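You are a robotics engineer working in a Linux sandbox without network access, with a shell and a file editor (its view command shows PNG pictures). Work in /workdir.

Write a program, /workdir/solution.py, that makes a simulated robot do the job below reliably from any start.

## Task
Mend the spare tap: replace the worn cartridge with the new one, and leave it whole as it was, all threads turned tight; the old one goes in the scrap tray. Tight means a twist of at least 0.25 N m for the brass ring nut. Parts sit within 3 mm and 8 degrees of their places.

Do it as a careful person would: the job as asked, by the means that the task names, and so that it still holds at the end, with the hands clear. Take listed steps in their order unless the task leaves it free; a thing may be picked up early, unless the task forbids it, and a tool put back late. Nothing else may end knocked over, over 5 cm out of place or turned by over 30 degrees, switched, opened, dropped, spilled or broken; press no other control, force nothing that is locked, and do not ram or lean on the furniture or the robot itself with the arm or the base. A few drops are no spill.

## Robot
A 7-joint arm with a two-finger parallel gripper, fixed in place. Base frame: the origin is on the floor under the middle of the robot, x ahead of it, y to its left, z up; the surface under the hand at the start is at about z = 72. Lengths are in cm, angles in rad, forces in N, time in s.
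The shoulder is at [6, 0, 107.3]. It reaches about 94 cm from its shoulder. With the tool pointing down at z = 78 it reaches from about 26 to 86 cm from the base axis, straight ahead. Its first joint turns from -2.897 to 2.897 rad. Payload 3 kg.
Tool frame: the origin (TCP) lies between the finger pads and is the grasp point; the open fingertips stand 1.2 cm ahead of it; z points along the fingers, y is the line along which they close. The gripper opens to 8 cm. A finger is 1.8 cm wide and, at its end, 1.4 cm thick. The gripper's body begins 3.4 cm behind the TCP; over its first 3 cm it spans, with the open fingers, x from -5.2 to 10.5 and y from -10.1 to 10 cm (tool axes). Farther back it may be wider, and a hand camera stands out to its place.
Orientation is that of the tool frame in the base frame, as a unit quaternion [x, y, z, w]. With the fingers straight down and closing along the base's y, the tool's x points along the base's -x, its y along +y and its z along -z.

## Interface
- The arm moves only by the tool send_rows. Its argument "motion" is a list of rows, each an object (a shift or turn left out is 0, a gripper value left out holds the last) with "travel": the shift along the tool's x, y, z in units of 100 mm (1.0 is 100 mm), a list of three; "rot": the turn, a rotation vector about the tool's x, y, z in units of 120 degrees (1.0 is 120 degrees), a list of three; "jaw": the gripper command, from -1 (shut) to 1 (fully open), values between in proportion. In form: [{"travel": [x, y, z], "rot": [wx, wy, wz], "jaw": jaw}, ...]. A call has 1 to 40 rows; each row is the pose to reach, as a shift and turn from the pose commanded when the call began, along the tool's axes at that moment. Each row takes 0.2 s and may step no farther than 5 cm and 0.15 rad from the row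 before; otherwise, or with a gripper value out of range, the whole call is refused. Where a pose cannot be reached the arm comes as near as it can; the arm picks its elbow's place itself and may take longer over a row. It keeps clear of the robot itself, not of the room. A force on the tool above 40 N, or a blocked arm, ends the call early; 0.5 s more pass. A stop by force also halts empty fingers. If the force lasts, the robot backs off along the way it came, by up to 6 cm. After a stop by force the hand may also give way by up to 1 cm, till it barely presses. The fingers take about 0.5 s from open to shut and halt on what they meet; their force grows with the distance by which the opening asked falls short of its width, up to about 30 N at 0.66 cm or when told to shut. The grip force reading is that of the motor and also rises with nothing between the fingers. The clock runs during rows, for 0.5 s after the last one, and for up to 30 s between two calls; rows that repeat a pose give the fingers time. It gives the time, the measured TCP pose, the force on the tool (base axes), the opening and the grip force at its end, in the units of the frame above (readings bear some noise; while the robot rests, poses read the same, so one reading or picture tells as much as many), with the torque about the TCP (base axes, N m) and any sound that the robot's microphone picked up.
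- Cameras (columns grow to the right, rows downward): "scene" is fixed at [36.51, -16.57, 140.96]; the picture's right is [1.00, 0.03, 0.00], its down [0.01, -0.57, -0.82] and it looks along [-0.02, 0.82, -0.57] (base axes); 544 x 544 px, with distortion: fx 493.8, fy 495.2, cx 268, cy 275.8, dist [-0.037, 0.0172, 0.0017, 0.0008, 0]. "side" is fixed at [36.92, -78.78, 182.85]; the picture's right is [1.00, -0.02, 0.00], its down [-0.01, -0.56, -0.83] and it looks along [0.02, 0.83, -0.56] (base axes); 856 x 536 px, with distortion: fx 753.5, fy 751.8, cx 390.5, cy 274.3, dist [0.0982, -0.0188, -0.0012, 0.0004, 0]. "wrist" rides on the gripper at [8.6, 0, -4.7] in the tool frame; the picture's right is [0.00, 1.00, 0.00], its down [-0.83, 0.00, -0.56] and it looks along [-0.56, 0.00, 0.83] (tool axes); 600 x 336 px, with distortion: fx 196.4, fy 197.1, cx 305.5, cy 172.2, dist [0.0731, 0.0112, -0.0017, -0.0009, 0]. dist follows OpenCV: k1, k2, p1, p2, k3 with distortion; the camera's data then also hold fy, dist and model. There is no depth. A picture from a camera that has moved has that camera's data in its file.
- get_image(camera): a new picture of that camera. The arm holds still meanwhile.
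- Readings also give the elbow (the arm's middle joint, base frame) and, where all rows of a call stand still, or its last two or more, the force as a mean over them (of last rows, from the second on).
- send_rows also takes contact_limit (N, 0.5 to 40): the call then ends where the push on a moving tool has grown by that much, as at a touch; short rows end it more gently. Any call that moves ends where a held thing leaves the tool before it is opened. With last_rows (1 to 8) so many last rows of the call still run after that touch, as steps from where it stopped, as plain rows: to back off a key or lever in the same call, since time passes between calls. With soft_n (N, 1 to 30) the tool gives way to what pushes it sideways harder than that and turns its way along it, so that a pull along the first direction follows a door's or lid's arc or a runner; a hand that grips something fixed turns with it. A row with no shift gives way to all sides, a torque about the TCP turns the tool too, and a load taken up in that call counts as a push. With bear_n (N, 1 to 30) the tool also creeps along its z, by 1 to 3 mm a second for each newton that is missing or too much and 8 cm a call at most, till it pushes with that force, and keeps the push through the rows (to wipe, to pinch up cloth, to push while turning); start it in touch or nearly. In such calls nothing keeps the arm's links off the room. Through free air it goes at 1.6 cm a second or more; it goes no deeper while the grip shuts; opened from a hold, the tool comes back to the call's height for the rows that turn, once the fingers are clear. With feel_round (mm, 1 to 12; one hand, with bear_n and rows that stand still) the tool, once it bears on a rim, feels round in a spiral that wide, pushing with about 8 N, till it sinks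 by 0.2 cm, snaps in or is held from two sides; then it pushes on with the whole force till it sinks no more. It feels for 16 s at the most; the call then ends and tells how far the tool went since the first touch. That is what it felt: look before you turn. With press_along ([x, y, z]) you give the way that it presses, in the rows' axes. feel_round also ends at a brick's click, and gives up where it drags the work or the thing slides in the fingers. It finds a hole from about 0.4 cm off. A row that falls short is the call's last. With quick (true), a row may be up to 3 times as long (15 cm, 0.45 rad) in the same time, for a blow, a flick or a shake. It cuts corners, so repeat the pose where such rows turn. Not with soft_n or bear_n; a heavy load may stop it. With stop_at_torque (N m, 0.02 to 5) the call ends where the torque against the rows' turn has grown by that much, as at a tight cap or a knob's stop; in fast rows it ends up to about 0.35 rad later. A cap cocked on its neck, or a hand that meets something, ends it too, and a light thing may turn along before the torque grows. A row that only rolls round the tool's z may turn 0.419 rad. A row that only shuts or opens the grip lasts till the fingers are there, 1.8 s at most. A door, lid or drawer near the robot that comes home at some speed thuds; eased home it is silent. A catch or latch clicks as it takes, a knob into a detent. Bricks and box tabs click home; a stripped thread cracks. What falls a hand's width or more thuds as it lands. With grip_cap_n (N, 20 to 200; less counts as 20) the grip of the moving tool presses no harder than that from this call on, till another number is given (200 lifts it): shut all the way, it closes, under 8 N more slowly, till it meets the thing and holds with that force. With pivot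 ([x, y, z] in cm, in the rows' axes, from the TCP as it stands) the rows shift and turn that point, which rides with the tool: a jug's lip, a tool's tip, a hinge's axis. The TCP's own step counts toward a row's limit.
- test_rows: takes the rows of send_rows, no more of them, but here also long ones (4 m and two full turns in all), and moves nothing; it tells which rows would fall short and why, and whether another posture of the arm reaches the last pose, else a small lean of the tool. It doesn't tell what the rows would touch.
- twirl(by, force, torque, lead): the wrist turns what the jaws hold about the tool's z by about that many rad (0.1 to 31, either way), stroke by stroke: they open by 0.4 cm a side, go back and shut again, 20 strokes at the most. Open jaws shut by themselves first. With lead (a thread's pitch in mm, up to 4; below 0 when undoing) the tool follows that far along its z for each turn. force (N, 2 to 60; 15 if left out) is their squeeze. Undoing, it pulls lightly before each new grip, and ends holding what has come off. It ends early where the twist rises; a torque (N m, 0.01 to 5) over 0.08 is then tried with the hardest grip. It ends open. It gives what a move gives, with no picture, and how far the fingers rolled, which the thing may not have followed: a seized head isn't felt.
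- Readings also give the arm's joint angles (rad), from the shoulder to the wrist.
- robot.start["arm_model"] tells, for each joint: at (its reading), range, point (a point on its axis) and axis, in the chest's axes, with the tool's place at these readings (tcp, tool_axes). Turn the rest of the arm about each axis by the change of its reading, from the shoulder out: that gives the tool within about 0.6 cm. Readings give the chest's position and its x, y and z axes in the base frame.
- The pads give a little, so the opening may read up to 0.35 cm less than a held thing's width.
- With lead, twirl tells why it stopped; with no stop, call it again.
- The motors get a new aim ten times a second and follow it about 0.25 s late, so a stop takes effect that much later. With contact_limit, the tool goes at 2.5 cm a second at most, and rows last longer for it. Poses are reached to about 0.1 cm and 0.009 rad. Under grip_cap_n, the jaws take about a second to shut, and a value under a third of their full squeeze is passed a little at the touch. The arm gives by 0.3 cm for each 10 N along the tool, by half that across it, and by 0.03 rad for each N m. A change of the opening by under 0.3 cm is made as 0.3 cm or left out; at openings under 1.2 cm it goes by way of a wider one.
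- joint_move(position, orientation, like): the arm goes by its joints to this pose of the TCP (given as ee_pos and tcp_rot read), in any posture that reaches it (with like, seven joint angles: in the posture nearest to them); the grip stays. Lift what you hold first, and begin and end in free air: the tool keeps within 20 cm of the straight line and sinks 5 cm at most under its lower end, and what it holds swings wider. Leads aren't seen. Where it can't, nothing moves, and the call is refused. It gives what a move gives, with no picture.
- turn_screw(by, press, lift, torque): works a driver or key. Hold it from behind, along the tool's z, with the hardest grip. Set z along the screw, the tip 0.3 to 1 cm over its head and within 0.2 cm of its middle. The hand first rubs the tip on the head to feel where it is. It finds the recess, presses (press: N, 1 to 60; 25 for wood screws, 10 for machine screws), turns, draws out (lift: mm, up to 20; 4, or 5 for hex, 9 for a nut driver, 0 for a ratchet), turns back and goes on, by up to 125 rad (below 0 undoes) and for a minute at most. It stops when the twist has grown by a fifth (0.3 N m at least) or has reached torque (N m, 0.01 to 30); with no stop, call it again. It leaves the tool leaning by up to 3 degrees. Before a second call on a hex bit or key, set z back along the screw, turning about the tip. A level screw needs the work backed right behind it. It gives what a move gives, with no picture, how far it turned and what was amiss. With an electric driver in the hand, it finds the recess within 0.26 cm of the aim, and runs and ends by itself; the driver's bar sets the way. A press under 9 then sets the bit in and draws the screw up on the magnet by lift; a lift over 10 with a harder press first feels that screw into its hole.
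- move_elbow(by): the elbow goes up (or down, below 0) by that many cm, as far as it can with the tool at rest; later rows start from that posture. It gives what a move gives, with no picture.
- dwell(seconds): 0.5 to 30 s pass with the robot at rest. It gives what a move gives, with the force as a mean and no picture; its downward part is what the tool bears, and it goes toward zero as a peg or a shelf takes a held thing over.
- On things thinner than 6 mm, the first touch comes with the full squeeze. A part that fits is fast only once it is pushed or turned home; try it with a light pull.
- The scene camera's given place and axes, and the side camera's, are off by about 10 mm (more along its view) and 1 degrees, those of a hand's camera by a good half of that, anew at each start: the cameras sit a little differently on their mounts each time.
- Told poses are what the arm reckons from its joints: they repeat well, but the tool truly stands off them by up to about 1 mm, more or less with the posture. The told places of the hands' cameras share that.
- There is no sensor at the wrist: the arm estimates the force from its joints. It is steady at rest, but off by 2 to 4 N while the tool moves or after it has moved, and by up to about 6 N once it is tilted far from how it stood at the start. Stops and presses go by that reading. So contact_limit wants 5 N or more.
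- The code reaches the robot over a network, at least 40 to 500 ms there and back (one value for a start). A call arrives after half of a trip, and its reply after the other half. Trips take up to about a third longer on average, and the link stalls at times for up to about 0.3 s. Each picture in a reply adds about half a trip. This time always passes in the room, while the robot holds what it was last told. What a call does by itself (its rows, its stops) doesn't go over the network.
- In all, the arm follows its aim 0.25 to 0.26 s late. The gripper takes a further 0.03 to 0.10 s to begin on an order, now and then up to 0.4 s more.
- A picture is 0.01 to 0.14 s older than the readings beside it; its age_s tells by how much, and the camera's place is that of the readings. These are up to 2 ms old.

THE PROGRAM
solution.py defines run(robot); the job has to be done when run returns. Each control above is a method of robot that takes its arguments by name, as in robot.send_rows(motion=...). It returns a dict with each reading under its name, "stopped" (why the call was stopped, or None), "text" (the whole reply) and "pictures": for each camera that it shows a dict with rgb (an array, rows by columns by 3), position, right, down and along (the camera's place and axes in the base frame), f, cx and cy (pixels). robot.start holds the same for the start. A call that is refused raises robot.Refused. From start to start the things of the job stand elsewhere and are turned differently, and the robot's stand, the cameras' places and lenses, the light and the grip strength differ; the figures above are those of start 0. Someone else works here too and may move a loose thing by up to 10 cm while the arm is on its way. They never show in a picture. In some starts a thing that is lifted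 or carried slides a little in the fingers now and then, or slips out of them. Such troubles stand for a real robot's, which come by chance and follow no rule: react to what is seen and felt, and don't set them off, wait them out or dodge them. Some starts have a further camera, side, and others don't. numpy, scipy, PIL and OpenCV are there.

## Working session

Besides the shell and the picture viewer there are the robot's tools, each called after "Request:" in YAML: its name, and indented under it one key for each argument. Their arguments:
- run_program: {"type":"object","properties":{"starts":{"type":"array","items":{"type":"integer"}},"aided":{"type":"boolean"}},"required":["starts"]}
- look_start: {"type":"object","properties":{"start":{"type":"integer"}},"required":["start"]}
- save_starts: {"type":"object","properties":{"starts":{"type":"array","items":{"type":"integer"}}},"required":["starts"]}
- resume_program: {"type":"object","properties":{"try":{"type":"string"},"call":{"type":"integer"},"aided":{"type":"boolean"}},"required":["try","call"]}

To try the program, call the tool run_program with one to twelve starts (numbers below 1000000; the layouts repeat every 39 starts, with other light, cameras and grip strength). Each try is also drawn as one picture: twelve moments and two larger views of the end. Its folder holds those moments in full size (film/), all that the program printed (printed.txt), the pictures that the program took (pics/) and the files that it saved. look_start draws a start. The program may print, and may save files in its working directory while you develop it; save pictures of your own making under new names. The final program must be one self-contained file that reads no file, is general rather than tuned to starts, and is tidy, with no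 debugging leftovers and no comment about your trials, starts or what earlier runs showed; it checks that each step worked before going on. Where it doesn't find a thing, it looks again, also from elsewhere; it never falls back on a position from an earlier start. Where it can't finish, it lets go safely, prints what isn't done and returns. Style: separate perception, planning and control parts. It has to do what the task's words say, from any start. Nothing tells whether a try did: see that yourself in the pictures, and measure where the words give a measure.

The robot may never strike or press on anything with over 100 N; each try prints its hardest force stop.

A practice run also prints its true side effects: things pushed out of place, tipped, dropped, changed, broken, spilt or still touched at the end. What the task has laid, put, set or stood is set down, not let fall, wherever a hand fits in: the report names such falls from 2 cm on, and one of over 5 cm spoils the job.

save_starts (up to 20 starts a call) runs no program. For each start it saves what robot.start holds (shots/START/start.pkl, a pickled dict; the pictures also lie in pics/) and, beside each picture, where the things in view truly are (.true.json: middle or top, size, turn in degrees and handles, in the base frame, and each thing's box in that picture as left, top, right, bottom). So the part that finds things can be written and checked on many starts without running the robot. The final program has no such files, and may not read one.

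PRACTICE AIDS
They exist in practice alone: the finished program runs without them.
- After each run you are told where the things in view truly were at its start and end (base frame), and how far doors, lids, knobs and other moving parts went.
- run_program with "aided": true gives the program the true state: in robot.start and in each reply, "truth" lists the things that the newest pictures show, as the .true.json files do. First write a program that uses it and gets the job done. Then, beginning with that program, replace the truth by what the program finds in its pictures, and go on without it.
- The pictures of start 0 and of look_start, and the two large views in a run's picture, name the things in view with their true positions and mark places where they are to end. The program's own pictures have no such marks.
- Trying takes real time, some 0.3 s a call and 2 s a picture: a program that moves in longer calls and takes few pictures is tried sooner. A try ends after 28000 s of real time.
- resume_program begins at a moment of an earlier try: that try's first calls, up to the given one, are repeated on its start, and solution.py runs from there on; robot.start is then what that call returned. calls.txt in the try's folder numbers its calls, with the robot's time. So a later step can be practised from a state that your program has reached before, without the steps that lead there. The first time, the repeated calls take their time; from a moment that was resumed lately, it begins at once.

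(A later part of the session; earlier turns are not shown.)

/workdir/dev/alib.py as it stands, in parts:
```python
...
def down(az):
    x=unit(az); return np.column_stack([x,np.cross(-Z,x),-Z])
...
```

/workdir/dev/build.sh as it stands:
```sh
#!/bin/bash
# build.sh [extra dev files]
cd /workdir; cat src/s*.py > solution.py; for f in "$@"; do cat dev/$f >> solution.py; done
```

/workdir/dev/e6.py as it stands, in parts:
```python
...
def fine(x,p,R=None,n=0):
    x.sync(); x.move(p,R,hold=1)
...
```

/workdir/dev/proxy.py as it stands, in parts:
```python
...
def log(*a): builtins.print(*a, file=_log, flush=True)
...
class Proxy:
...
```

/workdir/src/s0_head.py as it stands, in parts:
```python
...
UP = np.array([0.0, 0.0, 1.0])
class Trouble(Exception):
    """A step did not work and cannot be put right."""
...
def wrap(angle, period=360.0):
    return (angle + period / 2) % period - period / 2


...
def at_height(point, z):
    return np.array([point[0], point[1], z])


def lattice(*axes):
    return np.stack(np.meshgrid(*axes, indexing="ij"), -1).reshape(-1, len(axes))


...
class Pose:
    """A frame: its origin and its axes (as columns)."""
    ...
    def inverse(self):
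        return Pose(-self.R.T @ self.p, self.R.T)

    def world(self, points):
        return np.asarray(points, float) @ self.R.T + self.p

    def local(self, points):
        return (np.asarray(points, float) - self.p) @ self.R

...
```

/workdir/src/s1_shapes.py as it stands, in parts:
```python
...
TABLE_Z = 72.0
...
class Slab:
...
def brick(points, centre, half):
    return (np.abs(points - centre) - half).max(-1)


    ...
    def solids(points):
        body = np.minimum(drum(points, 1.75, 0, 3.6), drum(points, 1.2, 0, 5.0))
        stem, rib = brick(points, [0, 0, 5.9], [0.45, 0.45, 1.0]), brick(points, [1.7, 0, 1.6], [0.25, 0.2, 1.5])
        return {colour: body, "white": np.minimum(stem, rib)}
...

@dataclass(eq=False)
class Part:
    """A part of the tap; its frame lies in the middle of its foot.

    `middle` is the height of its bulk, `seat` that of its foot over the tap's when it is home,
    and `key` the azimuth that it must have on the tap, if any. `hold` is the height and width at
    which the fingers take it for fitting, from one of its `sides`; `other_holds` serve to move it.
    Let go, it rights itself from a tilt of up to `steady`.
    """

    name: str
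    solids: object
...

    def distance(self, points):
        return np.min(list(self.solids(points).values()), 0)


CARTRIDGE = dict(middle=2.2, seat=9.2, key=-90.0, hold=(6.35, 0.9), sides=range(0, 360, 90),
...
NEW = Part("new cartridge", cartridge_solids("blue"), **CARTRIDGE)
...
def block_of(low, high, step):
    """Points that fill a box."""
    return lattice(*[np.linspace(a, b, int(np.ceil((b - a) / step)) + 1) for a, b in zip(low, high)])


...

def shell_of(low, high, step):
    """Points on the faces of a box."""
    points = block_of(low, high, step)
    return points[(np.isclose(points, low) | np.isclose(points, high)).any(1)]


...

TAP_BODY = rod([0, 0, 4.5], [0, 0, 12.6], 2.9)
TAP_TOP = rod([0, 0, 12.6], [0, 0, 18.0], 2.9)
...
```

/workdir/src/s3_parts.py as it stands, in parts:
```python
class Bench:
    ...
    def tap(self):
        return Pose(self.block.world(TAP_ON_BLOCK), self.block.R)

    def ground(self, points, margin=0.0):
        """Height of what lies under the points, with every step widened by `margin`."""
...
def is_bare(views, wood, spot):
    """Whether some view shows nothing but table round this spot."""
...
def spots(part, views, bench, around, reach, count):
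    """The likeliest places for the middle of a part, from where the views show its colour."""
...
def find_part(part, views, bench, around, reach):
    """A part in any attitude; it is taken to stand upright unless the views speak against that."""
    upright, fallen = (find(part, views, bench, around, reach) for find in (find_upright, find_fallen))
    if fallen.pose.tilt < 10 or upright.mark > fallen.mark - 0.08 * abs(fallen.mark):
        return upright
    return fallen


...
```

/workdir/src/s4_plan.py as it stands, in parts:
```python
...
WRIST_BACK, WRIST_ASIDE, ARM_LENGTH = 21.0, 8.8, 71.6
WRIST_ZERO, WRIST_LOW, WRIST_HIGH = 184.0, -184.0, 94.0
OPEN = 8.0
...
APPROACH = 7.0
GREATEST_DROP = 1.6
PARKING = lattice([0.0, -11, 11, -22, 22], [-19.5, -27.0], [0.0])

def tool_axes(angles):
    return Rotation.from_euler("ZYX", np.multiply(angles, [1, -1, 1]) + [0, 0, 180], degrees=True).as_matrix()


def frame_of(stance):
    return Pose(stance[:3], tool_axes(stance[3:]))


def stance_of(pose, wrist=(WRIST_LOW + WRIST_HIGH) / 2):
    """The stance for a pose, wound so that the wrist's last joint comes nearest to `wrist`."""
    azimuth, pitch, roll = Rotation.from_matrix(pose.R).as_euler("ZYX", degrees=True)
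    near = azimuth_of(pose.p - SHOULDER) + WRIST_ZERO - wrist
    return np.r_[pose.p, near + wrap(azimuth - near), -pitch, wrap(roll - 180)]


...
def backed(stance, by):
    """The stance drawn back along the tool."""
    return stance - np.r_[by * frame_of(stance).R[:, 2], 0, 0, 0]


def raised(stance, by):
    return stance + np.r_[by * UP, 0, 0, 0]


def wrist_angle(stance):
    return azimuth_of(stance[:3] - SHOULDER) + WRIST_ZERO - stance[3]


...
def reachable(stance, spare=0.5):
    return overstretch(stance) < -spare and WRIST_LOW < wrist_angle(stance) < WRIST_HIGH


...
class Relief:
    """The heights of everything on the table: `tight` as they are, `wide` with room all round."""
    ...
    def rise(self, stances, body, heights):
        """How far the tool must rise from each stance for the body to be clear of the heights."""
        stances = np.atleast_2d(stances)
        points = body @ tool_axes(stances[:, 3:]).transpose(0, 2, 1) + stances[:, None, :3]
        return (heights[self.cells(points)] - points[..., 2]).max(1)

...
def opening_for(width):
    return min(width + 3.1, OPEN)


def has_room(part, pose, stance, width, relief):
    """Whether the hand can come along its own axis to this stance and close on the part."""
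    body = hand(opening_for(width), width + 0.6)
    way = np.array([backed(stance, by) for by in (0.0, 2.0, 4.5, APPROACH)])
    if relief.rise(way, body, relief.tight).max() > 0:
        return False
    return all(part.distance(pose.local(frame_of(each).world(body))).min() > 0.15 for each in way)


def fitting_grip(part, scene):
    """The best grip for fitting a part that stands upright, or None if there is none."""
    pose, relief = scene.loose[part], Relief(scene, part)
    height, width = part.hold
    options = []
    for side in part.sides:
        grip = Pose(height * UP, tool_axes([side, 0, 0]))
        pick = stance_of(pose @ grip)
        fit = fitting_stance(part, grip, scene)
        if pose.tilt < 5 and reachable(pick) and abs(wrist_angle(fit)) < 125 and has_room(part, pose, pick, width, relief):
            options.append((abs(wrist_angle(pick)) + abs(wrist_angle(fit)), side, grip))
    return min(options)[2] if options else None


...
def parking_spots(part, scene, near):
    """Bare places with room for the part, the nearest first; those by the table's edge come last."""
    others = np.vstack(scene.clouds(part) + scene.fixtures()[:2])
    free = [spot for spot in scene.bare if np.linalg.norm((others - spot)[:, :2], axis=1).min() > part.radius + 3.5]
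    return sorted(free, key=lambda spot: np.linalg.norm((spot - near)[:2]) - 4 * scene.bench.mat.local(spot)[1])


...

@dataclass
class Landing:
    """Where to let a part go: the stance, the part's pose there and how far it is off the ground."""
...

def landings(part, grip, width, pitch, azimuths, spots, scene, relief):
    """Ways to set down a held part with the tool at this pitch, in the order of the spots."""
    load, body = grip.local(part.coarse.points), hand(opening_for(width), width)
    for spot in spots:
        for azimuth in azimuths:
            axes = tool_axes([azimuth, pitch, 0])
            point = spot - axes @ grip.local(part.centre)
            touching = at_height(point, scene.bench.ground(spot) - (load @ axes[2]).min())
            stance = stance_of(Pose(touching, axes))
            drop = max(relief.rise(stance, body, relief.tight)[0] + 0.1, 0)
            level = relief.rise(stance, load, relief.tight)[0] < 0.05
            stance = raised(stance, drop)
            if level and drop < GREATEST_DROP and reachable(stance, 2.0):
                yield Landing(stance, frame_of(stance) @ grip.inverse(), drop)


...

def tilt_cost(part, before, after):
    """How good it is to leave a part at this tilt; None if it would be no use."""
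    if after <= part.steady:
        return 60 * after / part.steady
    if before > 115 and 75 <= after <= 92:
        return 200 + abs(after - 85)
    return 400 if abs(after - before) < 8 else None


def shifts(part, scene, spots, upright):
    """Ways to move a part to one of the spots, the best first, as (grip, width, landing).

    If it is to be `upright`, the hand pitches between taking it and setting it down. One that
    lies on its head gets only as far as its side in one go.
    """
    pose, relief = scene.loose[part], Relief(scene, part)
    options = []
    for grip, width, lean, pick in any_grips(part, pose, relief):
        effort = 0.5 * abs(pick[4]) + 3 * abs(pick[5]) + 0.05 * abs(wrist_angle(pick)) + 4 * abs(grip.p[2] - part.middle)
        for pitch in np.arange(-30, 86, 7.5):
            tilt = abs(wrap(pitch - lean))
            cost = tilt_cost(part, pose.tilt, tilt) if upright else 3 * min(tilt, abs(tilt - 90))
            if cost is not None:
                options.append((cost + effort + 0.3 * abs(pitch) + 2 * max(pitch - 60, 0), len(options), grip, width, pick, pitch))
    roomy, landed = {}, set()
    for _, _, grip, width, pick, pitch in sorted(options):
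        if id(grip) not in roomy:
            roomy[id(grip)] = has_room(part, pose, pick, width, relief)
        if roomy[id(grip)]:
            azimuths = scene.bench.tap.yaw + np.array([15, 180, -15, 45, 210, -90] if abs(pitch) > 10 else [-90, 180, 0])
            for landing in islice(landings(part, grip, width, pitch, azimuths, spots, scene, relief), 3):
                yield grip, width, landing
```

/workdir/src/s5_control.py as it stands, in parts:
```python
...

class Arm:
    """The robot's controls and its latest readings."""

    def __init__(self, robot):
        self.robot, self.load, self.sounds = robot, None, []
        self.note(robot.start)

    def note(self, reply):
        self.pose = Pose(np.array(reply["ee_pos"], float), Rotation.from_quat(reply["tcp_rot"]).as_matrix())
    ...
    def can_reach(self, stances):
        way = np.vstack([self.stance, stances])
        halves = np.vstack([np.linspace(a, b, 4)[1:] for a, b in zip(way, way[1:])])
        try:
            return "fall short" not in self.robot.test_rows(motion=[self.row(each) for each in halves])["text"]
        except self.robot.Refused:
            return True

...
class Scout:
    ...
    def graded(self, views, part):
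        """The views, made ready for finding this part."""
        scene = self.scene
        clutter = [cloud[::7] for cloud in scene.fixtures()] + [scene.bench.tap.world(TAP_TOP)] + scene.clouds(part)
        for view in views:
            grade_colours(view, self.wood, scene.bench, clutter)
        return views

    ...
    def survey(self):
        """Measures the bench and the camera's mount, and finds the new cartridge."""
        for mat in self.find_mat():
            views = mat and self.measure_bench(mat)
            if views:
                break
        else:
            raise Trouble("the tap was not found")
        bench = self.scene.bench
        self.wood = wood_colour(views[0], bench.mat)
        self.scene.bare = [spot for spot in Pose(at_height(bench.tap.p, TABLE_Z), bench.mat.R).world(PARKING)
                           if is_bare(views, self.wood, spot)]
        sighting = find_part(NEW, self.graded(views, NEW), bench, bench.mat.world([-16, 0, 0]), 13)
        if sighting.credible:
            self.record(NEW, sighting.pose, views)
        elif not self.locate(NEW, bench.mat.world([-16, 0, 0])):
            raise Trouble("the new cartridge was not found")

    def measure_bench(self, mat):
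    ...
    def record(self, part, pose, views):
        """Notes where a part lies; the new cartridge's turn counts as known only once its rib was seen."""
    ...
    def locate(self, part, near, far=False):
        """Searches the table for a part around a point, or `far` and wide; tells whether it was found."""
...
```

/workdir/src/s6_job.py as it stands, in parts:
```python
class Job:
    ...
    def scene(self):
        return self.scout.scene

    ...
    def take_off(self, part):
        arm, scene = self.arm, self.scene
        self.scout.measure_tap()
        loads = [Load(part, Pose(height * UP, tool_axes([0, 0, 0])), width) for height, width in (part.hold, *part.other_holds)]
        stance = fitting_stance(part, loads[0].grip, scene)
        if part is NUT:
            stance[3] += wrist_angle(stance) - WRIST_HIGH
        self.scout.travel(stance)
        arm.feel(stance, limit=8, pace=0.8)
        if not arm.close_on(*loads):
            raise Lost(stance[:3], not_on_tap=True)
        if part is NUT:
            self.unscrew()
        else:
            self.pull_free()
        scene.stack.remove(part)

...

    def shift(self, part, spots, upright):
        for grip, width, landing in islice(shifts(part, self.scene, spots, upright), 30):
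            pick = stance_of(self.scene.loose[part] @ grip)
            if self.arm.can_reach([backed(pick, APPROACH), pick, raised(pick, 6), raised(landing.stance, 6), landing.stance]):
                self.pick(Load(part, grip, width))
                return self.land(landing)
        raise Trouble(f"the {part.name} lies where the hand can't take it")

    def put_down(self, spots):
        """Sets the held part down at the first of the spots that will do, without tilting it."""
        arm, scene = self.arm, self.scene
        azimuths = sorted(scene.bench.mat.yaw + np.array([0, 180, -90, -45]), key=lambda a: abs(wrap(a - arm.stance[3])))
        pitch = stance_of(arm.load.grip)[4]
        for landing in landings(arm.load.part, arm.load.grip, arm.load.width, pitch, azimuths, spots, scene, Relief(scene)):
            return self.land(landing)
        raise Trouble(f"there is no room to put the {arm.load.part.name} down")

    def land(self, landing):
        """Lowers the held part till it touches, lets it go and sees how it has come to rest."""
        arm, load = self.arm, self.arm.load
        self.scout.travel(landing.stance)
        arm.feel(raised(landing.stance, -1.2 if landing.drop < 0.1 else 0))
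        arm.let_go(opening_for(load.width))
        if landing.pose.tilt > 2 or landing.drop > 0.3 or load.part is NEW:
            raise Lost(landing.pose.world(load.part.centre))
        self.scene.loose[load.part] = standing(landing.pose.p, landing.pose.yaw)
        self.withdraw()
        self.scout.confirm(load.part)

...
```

View /workdir/runs/024_start1/film.png

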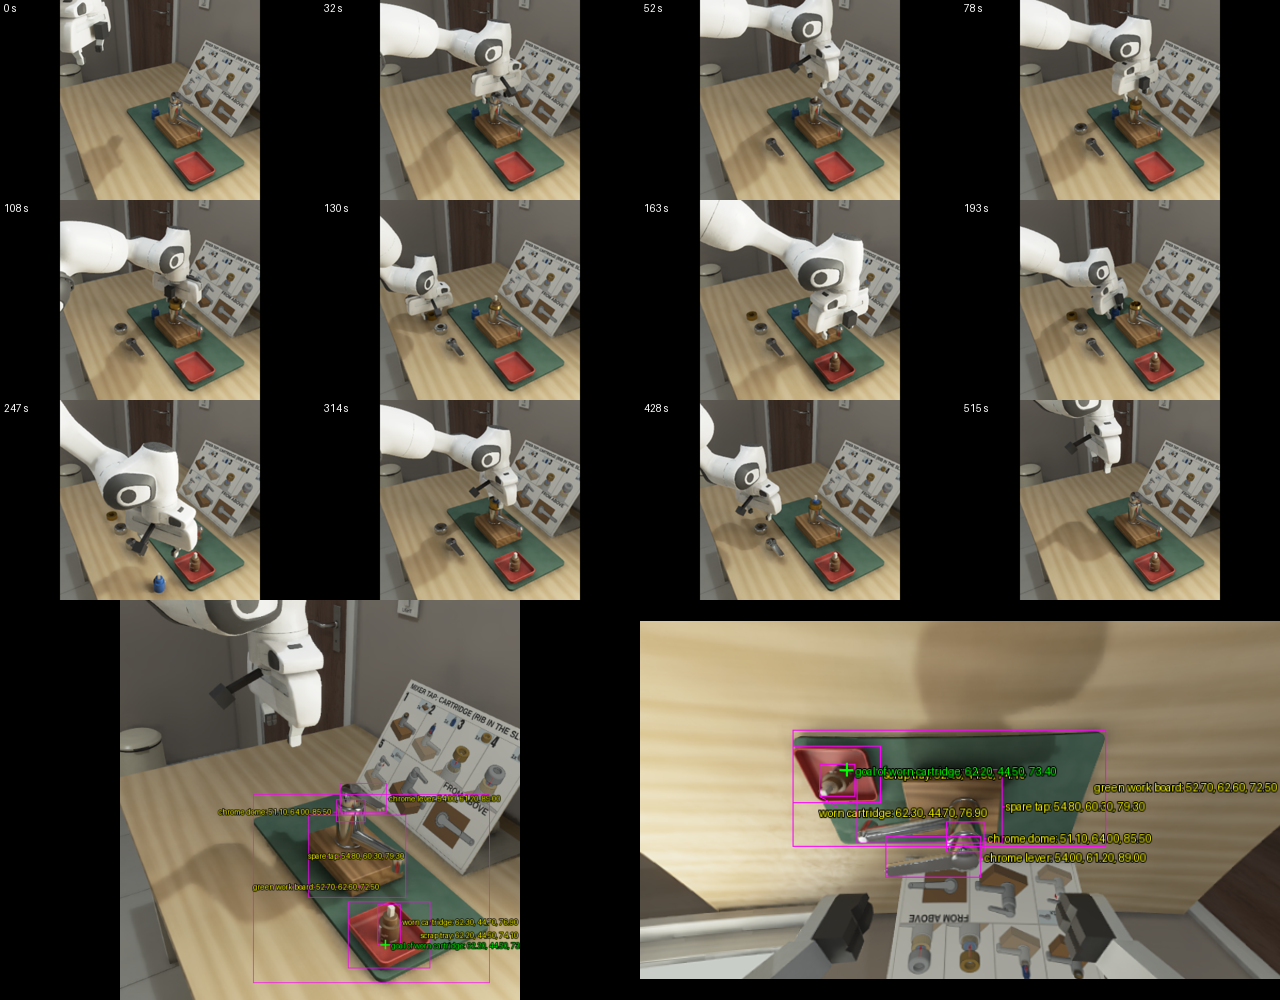

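```bash
cd /workdir && cat > dev/ed.py <<'E'
def sub(f,a,b):
    f='/workdir/src/'+f; s=open(f).read(); assert s.count(a)==1,(f,s.count(a),a); open(f,'w').write(s.replace(a,b))
def cut(f,a,b,new):
    f='/workdir/src/'+f; s=open(f).read(); i=s.index(a); j=s.index(b,i) if b else len(s); open(f,'w').write(s[:i]+new+s[j:])
E
cd dev && python - <<'E'
from ed import *
cut('s1_shapes.py','def shell_of','TAP_BODY =','''def shell_of(box, step):
    """Points on the faces of a box, given by its lowest and highest corner."""
    points = block_of(*box, step)
    return points[(np.isclose(points, box[0]) | np.isclose(points, box[1])).any(1)]


FINGER_BOXES = np.array([[[-0.9, 0, -1.0], [0.9, 1.4, 1.2]], [[-1.1, 0.3, -3.4], [1.1, 2.8, -1.3]]])
PALM_BOXES = np.array([[[-3.2, -10.1, -9], [3.2, 10.1, -3.4]], [[3.2, -6, -4.5], [7.8, 6, -3.4]],
                       [[-5.25, -6, -9], [10.5, 6, -4.5]]])
FINGER = np.vstack([shell_of(box, 0.5) for box in FINGER_BOXES])
PALM = np.vstack([shell_of(box, 1.0) for box in PALM_BOXES] + [shell_of([[-5.2, -5.2, -28], [5.2, 5.2, -9]], 1.8)])


def fingers(opening):
    """Points of each of the two fingers, in the tool's frame."""
    return [(FINGER + [0, opening / 2, 0]) * [1, side, 1] for side in (-1, 1)]


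def hand(*openings):
    """Points of the whole hand with the fingers at each of these openings, in the tool's frame."""
    return np.vstack([PALM] + [finger for opening in openings for finger in fingers(opening)])


def gap_to_hand(points, opening):
    """How near the points, given in the tool's frame, come to the hand."""
    folded = np.column_stack([points[:, 0], np.abs(points[:, 1]), points[:, 2]])
    boxes = np.vstack([PALM_BOXES, FINGER_BOXES + [0, opening / 2, 0]])
    return min(brick(folded, (low + high) / 2, (high - low) / 2).min() for low, high in boxes)


''')
sub('s1_shapes.py','''
    def distance(self, points):
        return np.min(list(self.solids(points).values()), 0)
''','')
cut('s4_plan.py','def has_room','def fitting_grip','''def has_room(part, pose, stance, width, relief):
    """Whether the hand can come along its own axis to this stance and close on the part."""
    opening = opening_for(width)
    way = np.array([backed(stance, by) for by in np.linspace(0, APPROACH, 5)])
    if relief.rise(way, hand(opening, width), relief.tight).max() > 0:
        return False
    points = pose.world(part.fine.points)
    gaps = [gap_to_hand(frame_of(each).local(points), opening) for each in way]
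    return min(gaps) > 0.25 and gap_to_hand(frame_of(stance).local(points), width + 0.7) > 0.15


''')
sub('s4_plan.py','184.0, -184.0, 94.0','184.0, -184.0, 104.0')
sub('s4_plan.py','''PARKING = lattice([0.0, -11, 11, -22, 22], [-19.5, -27.0], [0.0])''','''TABLE_SPOTS = lattice([-2.0, -13, 9, -24, 20], [-19.5, -27.0], [0.0])
MAT_SPOTS = lattice([-21.0], [-7.0, 2.0], [0.0])''')
sub('s5_control.py','''        self.scene.bare = [spot for spot in Pose(at_height(bench.tap.p, TABLE_Z), bench.mat.R).world(PARKING)
                           if is_bare(views, self.wood, spot)]
        sighting = find_part(NEW, self.graded(views, NEW), bench, bench.mat.world([-16, 0, 0]), 13)
        if sighting.credible:
            self.record(NEW, sighting.pose, views)
        elif not self.locate(NEW, bench.mat.world([-16, 0, 0])):
            raise Trouble("the new cartridge was not found")
''','''        self.scene.bare = [spot for spot in bench.mat.world(TABLE_SPOTS) if is_bare(views, self.wood, spot)]
        self.scene.bare += list(bench.mat.world(MAT_SPOTS))
        place = bench.mat.world([-16, 0, 0])
        sighting = find_part(NEW, self.graded(views, NEW), bench, place, 13)
        if sighting.credible:
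            place = sighting.pose.p
            self.record(NEW, sighting.pose, views)
        if not (self.scene.rib_seen or self.locate(NEW, place) or self.locate(NEW, place, far=True)):
            raise Trouble("the new cartridge was not found")
''')
sub('s4_plan.py','''    return sorted(free, key=lambda spot: np.linalg.norm((spot - near)[:2]) - 4 * scene.bench.mat.local(spot)[1])''',
'''    by_edge = [scene.bench.mat.local(spot)[1] < -22 for spot in free]
    return [free[i] for i in np.lexsort([[np.linalg.norm((spot - near)[:2]) for spot in free], by_edge])]''')
cut('s6_job.py','''        pitch = stance_of(arm.load.grip)[4]''','''    def land(''','''        options = list(landings(arm.load, stance_of(arm.load.grip)[4], azimuths, spots, scene, Relief(scene)))
        if not options:
            raise Trouble(f"there is no room to put the {arm.load.part.name} down")
        self.land(min(options, key=lambda landing: landing.drop))

''')
cut('s5_control.py','@dataclass\nclass Load','class Arm','')
sub('s4_plan.py','''@dataclass
class Landing:''','''@dataclass(eq=False)
class Load:
    """A part in the fingers: the grip on it and its width there."""

    part: Part
    grip: Pose
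    width: float


@dataclass
class Landing:''')
cut('s4_plan.py','def landings','def tilt_cost','''def landings(load, pitch, azimuths, spots, scene, relief):
    """Ways to set down a held part with the tool at this pitch, in the order of the spots."""
    points, body = load.grip.local(load.part.coarse.points), hand(opening_for(load.width), load.width)
    for spot, azimuth in product(spots, azimuths):
        axes = tool_axes([azimuth, pitch, 0])
        point = spot - axes @ load.grip.local(load.part.centre)
        stance = stance_of(Pose(at_height(point, scene.bench.ground(spot) - (points @ axes[2]).min()), axes))
        on_the_level = relief.rise(stance, points, relief.tight)[0] < 0.05
        drop = max(relief.rise(stance, body, relief.tight)[0] + 0.1, 0)
        stance = raised(stance, drop)
        if on_the_level and drop < GREATEST_DROP and reachable(stance, 2.0):
            yield Landing(stance, frame_of(stance) @ load.grip.inverse(), drop)


def any_grips(part, pose):
    """Grips across a part as it lies, each with the tool's lean to the part and its stance."""
    for (height, width), side in product(part.other_holds, range(0, 360, 15)):
        leans = np.arange(-180, 180, 7.5)
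        for lean, axes in zip(leans, tool_axes(lattice([side], leans, [0]))):
            grip = Pose(height * UP, axes)
            tool = pose @ grip
            if tool.R[2, 2] < -0.55 and abs(tool.R[2, 1]) < 0.35 and reachable(stance := stance_of(tool), 1.5):
                yield Load(part, grip, width), lean, stance


''')
cut('s4_plan.py','def shifts',None,'''def shifts(part, scene, spots, upright):
    """Ways to move a part to one of the spots, the best first, as (load, landing).

    If it is to be `upright`, the hand pitches between taking it and setting it down. One that
    lies on its head gets only as far as its side in one go.
    """
    pose, relief = scene.loose[part], Relief(scene, part)
    options = []
    for load, lean, pick in any_grips(part, pose):
        effort = 0.5 * abs(pick[4]) + 3 * abs(pick[5]) + 0.05 * abs(wrist_angle(pick))
        for pitch in np.arange(-30, 86, 7.5):
            tilt = abs(wrap(pitch - lean))
            cost = tilt_cost(part, pose.tilt, tilt) if upright else 3 * min(tilt, abs(tilt - 90))
            if cost is not None:
                options.append((cost + effort + 0.3 * abs(pitch) + 2 * max(pitch - 60, 0), load, pick, pitch))
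    roomy = {}
    for _, load, pick, pitch in sorted(options, key=lambda option: option[0]):
        if load not in roomy:
            roomy[load] = has_room(part, pose, pick, load.width, relief)
        if roomy[load]:
            azimuths = scene.bench.mat.yaw + np.array([15, 180, -15, 45, 210, -90] if abs(pitch) > 10 else [-90, 180, 0])
            options = islice(landings(load, pitch, azimuths, spots, scene, relief), 18)
            for landing in sorted(options, key=lambda landing: round(landing.drop, 1))[:3]:
                yield load, landing
''')
cut('s6_job.py','    def shift(','    def put_down','''    def shift(self, part, spots, upright):
        """Moves a loose part to one of the spots, by the best way that the arm can reach."""
        for load, landing in islice(shifts(part, self.scene, spots, upright), 40):
            pick = stance_of(self.scene.loose[part] @ load.grip)
            way = [backed(pick, APPROACH), pick, raised(pick, 6), raised(landing.stance, 6), landing.stance]
            if self.arm.can_reach(way):
                self.pick(load)
                self.land(landing)
                return
        raise Trouble(f"the {part.name} lies where the hand can't take it")

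''')
sub('s6_job.py','stance[3] += wrist_angle(stance) - WRIST_HIGH','stance[3] += wrist_angle(stance) - 95')
E
cat > drop.py <<'E'


# ---- development: deliberate drops ----
DROP_RATE, DROP_MAX = 0.3, 3
_ga = Proxy.__getattr__
def _getattr(s, name):
    call = _ga(s, name)
    if name != 'send_rows': return call
    if 'dice' not in s.__dict__: s.dice = np.random.default_rng(int(abs(s.start['ee_pos'][0] * 1e4) + np.sum(s.start['pictures']['wrist']['rgb'][::50, ::50], dtype=int))); s.drops = 0
    def wrapped(**kw):
        rows = kw['motion']
        if s.job.arm.load and len(rows) > 12 and len(kw) == 1 and abs(rows[-1]['travel'][0]) + abs(rows[-1]['travel'][1]) > 0.3 and s.drops < DROP_MAX and s.dice.random() < DROP_RATE:
            k = int(s.dice.integers(1, len(rows))); s.drops += 1
            log('      !!!! DROP', s.job.arm.load.part.name, 'row', k, 'of', len(rows))
            call(motion=rows[:k] + [dict(rows[k], jaw=min(s.job.arm.opening + 1.0, 8) / 4 - 1)] + [rows[k]] * 4)
            return call(motion=[{'jaw': -1}] * 3)
        return call(**kw)
    return wrapped
Proxy.__getattr__ = _getattr
E
cat > lg.sh <<'E'
#!/bin/bash
# compact log: lg.sh file
grep -v ' pic ' "$1" | sed -E 's/ +/ /g; s/stopped in row/stop/; s/the force on the tool changed.*/force/; s/\[ /[/g; s/<see_through//; s/new cartridge/new/; s/worn cartridge/worn/' | cut -c1-170
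E
cat > sm.sh <<'E'
#!/bin/bash
# summary of unusual events in runs
for r in "$@"; do echo "=== $r  $(grep -c Done $r/printed.txt) done; $(grep -v Done $r/printed.txt | head -3 | cut -c1-150)"; /workdir/dev/lg.sh $r/log.txt | grep -E 'LOST|DROP|## locate|left the tool|False [0-9]|Traceback|Error|would fall|out of reach|stops so far|^ [0-9]+ t[0-9]+ insert<' | grep -v 'install LOST\|set_aside LOST\|scrap LOST' | cut -c1-150; done
E
chmod +x *.sh; ./build.sh proxy.py
```

```text
(no output)
```

Request:
run_program:
  starts: [10,11,19,7,26,8]
  aided: true

```text
start 10: the program ran to its end; ended at 424 s after 245 calls; force stops 0; side effects: none; picture: runs/025_start10/film.png
truly, at the start (base frame, cm): new cartridge middle [44.9, 64.6, 76.5], turned -5.0 degrees; chrome dome middle [58.3, 56.9, 85.5], turned -45.0 degrees; chrome lever middle [61.2, 54.0, 89.0], turned -45.0 degrees; scrap tray top [69.3, 37.5, 73.4], turned -45.0 degrees
truly, at the end (base frame, cm): new cartridge middle [39.4, 65.4, 76.5], turned -56.0 degrees; brass ring nut middle [60.0, 27.6, 73.0], turned 110.0 degrees; chrome dome middle [36.7, 50.9, 73.3], turned -59.0 degrees; chrome lever middle [47.4, 40.1, 74.2], turned -45.0 degrees; worn cartridge middle [69.3, 37.6, 76.9], turned 0.0 degrees; scrap tray top [69.3, 37.5, 73.4], turned -45.0 degrees; spare tap middle [62.0, 53.2, 79.3], turned -45.0 degrees; green work board middle [59.8, 55.5, 72.5], turned -45.0 degrees; scrap tray middle [69.3, 37.5, 74.1], turned -45.0 degrees
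Done: take off the lever
Done: take off the dome
Done: take off the ring nut
Done: put the worn cartridge in the scrap tray
Stopped: the new cartridge lies where the hand can't take it. Not done: fit the new cartridge; fit the ring nut; fit the dome; fit the lever

start 11: the program ran to its end; ended at 239 s after 141 calls; force stops 0; side effects: none; picture: runs/025_start11/film.png
truly, at the start (base frame, cm): new cartridge middle [32.5, 72.8, 76.5], turned 130.0 degrees; chrome dome middle [44.2, 64.0, 85.5], turned -45.0 degrees; chrome lever middle [47.1, 61.1, 89.0], turned -45.0 degrees; scrap tray top [55.2, 44.5, 73.4], turned -45.0 degrees
truly, at the end (base frame, cm): new cartridge middle [25.6, 72.5, 76.5], turned 135.0 degrees; brass ring nut middle [46.0, 34.6, 73.0], turned 90.0 degrees; chrome dome middle [22.6, 57.9, 73.3], turned -45.0 degrees; chrome lever middle [33.3, 47.2, 74.2], turned -45.0 degrees; worn cartridge middle [54.8, 44.3, 76.9], turned 0.0 degrees; scrap tray top [55.2, 44.5, 73.4], turned -45.0 degrees; spare tap middle [47.9, 60.3, 79.3], turned -45.0 degrees; green work board middle [45.6, 62.6, 72.5], turned -45.0 degrees; scrap tray middle [55.2, 44.5, 74.1], turned -45.0 degrees
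Done: take off the lever
Done: take off the dome
Done: take off the ring nut
Done: put the worn cartridge in the scrap tray
Stopped: the new cartridge lies where the hand can't take it. Not done: fit the new cartridge; fit the ring nut; fit the dome; fit the lever

start 19: the program ran to its end; ended at 165 s after 74 calls; force stops 0; side effects: none; picture: runs/025_start19/film.png
truly, at the start (base frame, cm): new cartridge middle [35.4, 79.0, 76.5], turned 30.0 degrees; chrome dome middle [47.7, 67.5, 85.5], turned -45.0 degrees; chrome lever middle [50.6, 64.7, 89.0], turned -45.0 degrees; scrap tray top [58.7, 48.1, 73.4], turned -45.0 degrees; spare tap middle [51.4, 63.8, 79.3], turned -45.0 degrees
truly, at the end (base frame, cm): new cartridge middle [35.4, 78.9, 76.5], turned 30.0 degrees; brass ring nut middle [18.4, 69.1, 73.0], turned -79.0 degrees; chrome dome middle [26.1, 61.4, 73.3], turned -45.0 degrees; chrome lever middle [36.8, 50.8, 74.2], turned -46.0 degrees; worn cartridge middle [58.9, 48.1, 76.9], turned 0.0 degrees; scrap tray top [58.7, 48.1, 73.4], turned -45.0 degrees; spare tap middle [51.4, 63.8, 79.3], turned -45.0 degrees; green work board middle [49.1, 66.1, 72.5], turned -45.0 degrees; scrap tray middle [58.7, 48.1, 74.1], turned -45.0 degrees
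Done: take off the lever
Done: take off the dome
Done: take off the ring nut
Done: put the worn cartridge in the scrap tray
Stopped: the new cartridge lies where the hand can't take it. Not done: fit the new cartridge; fit the ring nut; fit the dome; fit the lever

start 7: the program ran to its end; ended at 671 s after 314 calls; force stops 0; side effects: none; picture: runs/025_start7/film.png
truly, at the start (base frame, cm): new cartridge middle [38.8, 58.7, 76.5], turned 113.0 degrees; chrome dome middle [51.3, 49.9, 85.5], turned -45.0 degrees; chrome lever middle [54.1, 47.0, 89.0], turned -45.0 degrees; scrap tray top [62.2, 30.4, 73.4], turned -45.0 degrees
truly, at the end (base frame, cm): new cartridge middle [32.7, 58.4, 76.5], turned 136.0 degrees; brass ring nut middle [53.0, 20.6, 73.0], turned 87.0 degrees; chrome dome middle [29.7, 43.9, 73.3], turned -45.0 degrees; chrome lever middle [40.3, 33.1, 74.2], turned -46.0 degrees; worn cartridge middle [62.3, 30.4, 76.9], turned 0.0 degrees; scrap tray top [62.2, 30.4, 73.4], turned -45.0 degrees; spare tap middle [54.9, 46.2, 79.3], turned -45.0 degrees; green work board middle [52.7, 48.4, 72.5], turned -45.0 degrees; scrap tray middle [62.2, 30.4, 74.1], turned -45.0 degrees
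Done: take off the lever
Done: take off the dome
Done: take off the ring nut
Done: put the worn cartridge in the scrap tray
Stopped: the new cartridge would not go where it should. Not done: fit the new cartridge; fit the ring nut; fit the dome; fit the lever

start 26: the program ran to its end; ended at 193 s after 80 calls; force stops 0; side effects: none; picture: runs/025_start26/film.png
truly, at the start (base frame, cm): new cartridge middle [35.4, 78.5, 76.5], turned -152.0 degrees; chrome dome middle [47.7, 67.5, 85.5], turned -45.0 degrees; chrome lever middle [50.6, 64.7, 89.0], turned -45.0 degrees; scrap tray top [58.7, 48.1, 73.4], turned -45.0 degrees
truly, at the end (base frame, cm): new cartridge middle [35.4, 78.5, 76.5], turned -152.0 degrees; brass ring nut middle [18.2, 69.4, 73.0], turned -80.0 degrees; chrome dome middle [26.1, 61.6, 73.3], turned -45.0 degrees; chrome lever middle [36.8, 50.9, 74.2], turned -45.0 degrees; worn cartridge middle [58.9, 48.0, 76.9], turned 0.0 degrees; scrap tray top [58.7, 48.1, 73.4], turned -45.0 degrees; spare tap middle [51.4, 63.8, 79.3], turned -45.0 degrees; green work board middle [49.1, 66.1, 72.5], turned -45.0 degrees; scrap tray middle [58.7, 48.1, 74.1], turned -45.0 degrees
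Done: take off the lever
Done: take off the dome
Done: take off the ring nut
Done: put the worn cartridge in the scrap tray
Stopped: the new cartridge lies where the hand can't take it. Not done: fit the new cartridge; fit the ring nut; fit the dome; fit the lever

start 8: the program ran to its end; ended at 360 s after 165 calls; force stops 0; side effects: none; picture: runs/025_start8/film.png
truly, at the start (base frame, cm): new cartridge middle [34.3, 54.0, 76.5], turned -5.0 degrees; chrome dome middle [47.7, 46.3, 85.5], turned -45.0 degrees; chrome lever middle [50.6, 43.4, 89.0], turned -45.0 degrees; scrap tray top [58.7, 26.9, 73.4], turned -45.0 degrees; spare tap middle [51.4, 42.6, 79.3], turned -45.0 degrees; green work board middle [49.1, 44.9, 72.5], turned -45.0 degrees
truly, at the end (base frame, cm): new cartridge middle [29.1, 54.9, 76.5], turned 137.0 degrees; brass ring nut middle [18.4, 48.2, 73.0], turned -92.0 degrees; chrome dome middle [26.2, 40.4, 73.3], turned -46.0 degrees; chrome lever middle [36.9, 29.6, 74.2], turned -45.0 degrees; worn cartridge middle [58.8, 26.9, 76.9], turned 0.0 degrees; scrap tray top [58.7, 26.9, 73.4], turned -45.0 degrees; spare tap middle [51.4, 42.6, 79.3], turned -45.0 degrees; green work board middle [49.1, 44.9, 72.5], turned -45.0 degrees; tap leaflet middle [64.4, 64.3, 85.3], turned -42.0 degrees
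Done: take off the lever
Done: take off the dome
Done: take off the ring nut
Done: put the worn cartridge in the scrap tray
Stopped: the arm was held up on its way. Not done: fit the new cartridge; fit the ring nut; fit the dome; fit the lever
The hand could not be taken clear: the arm was held up on its way
```

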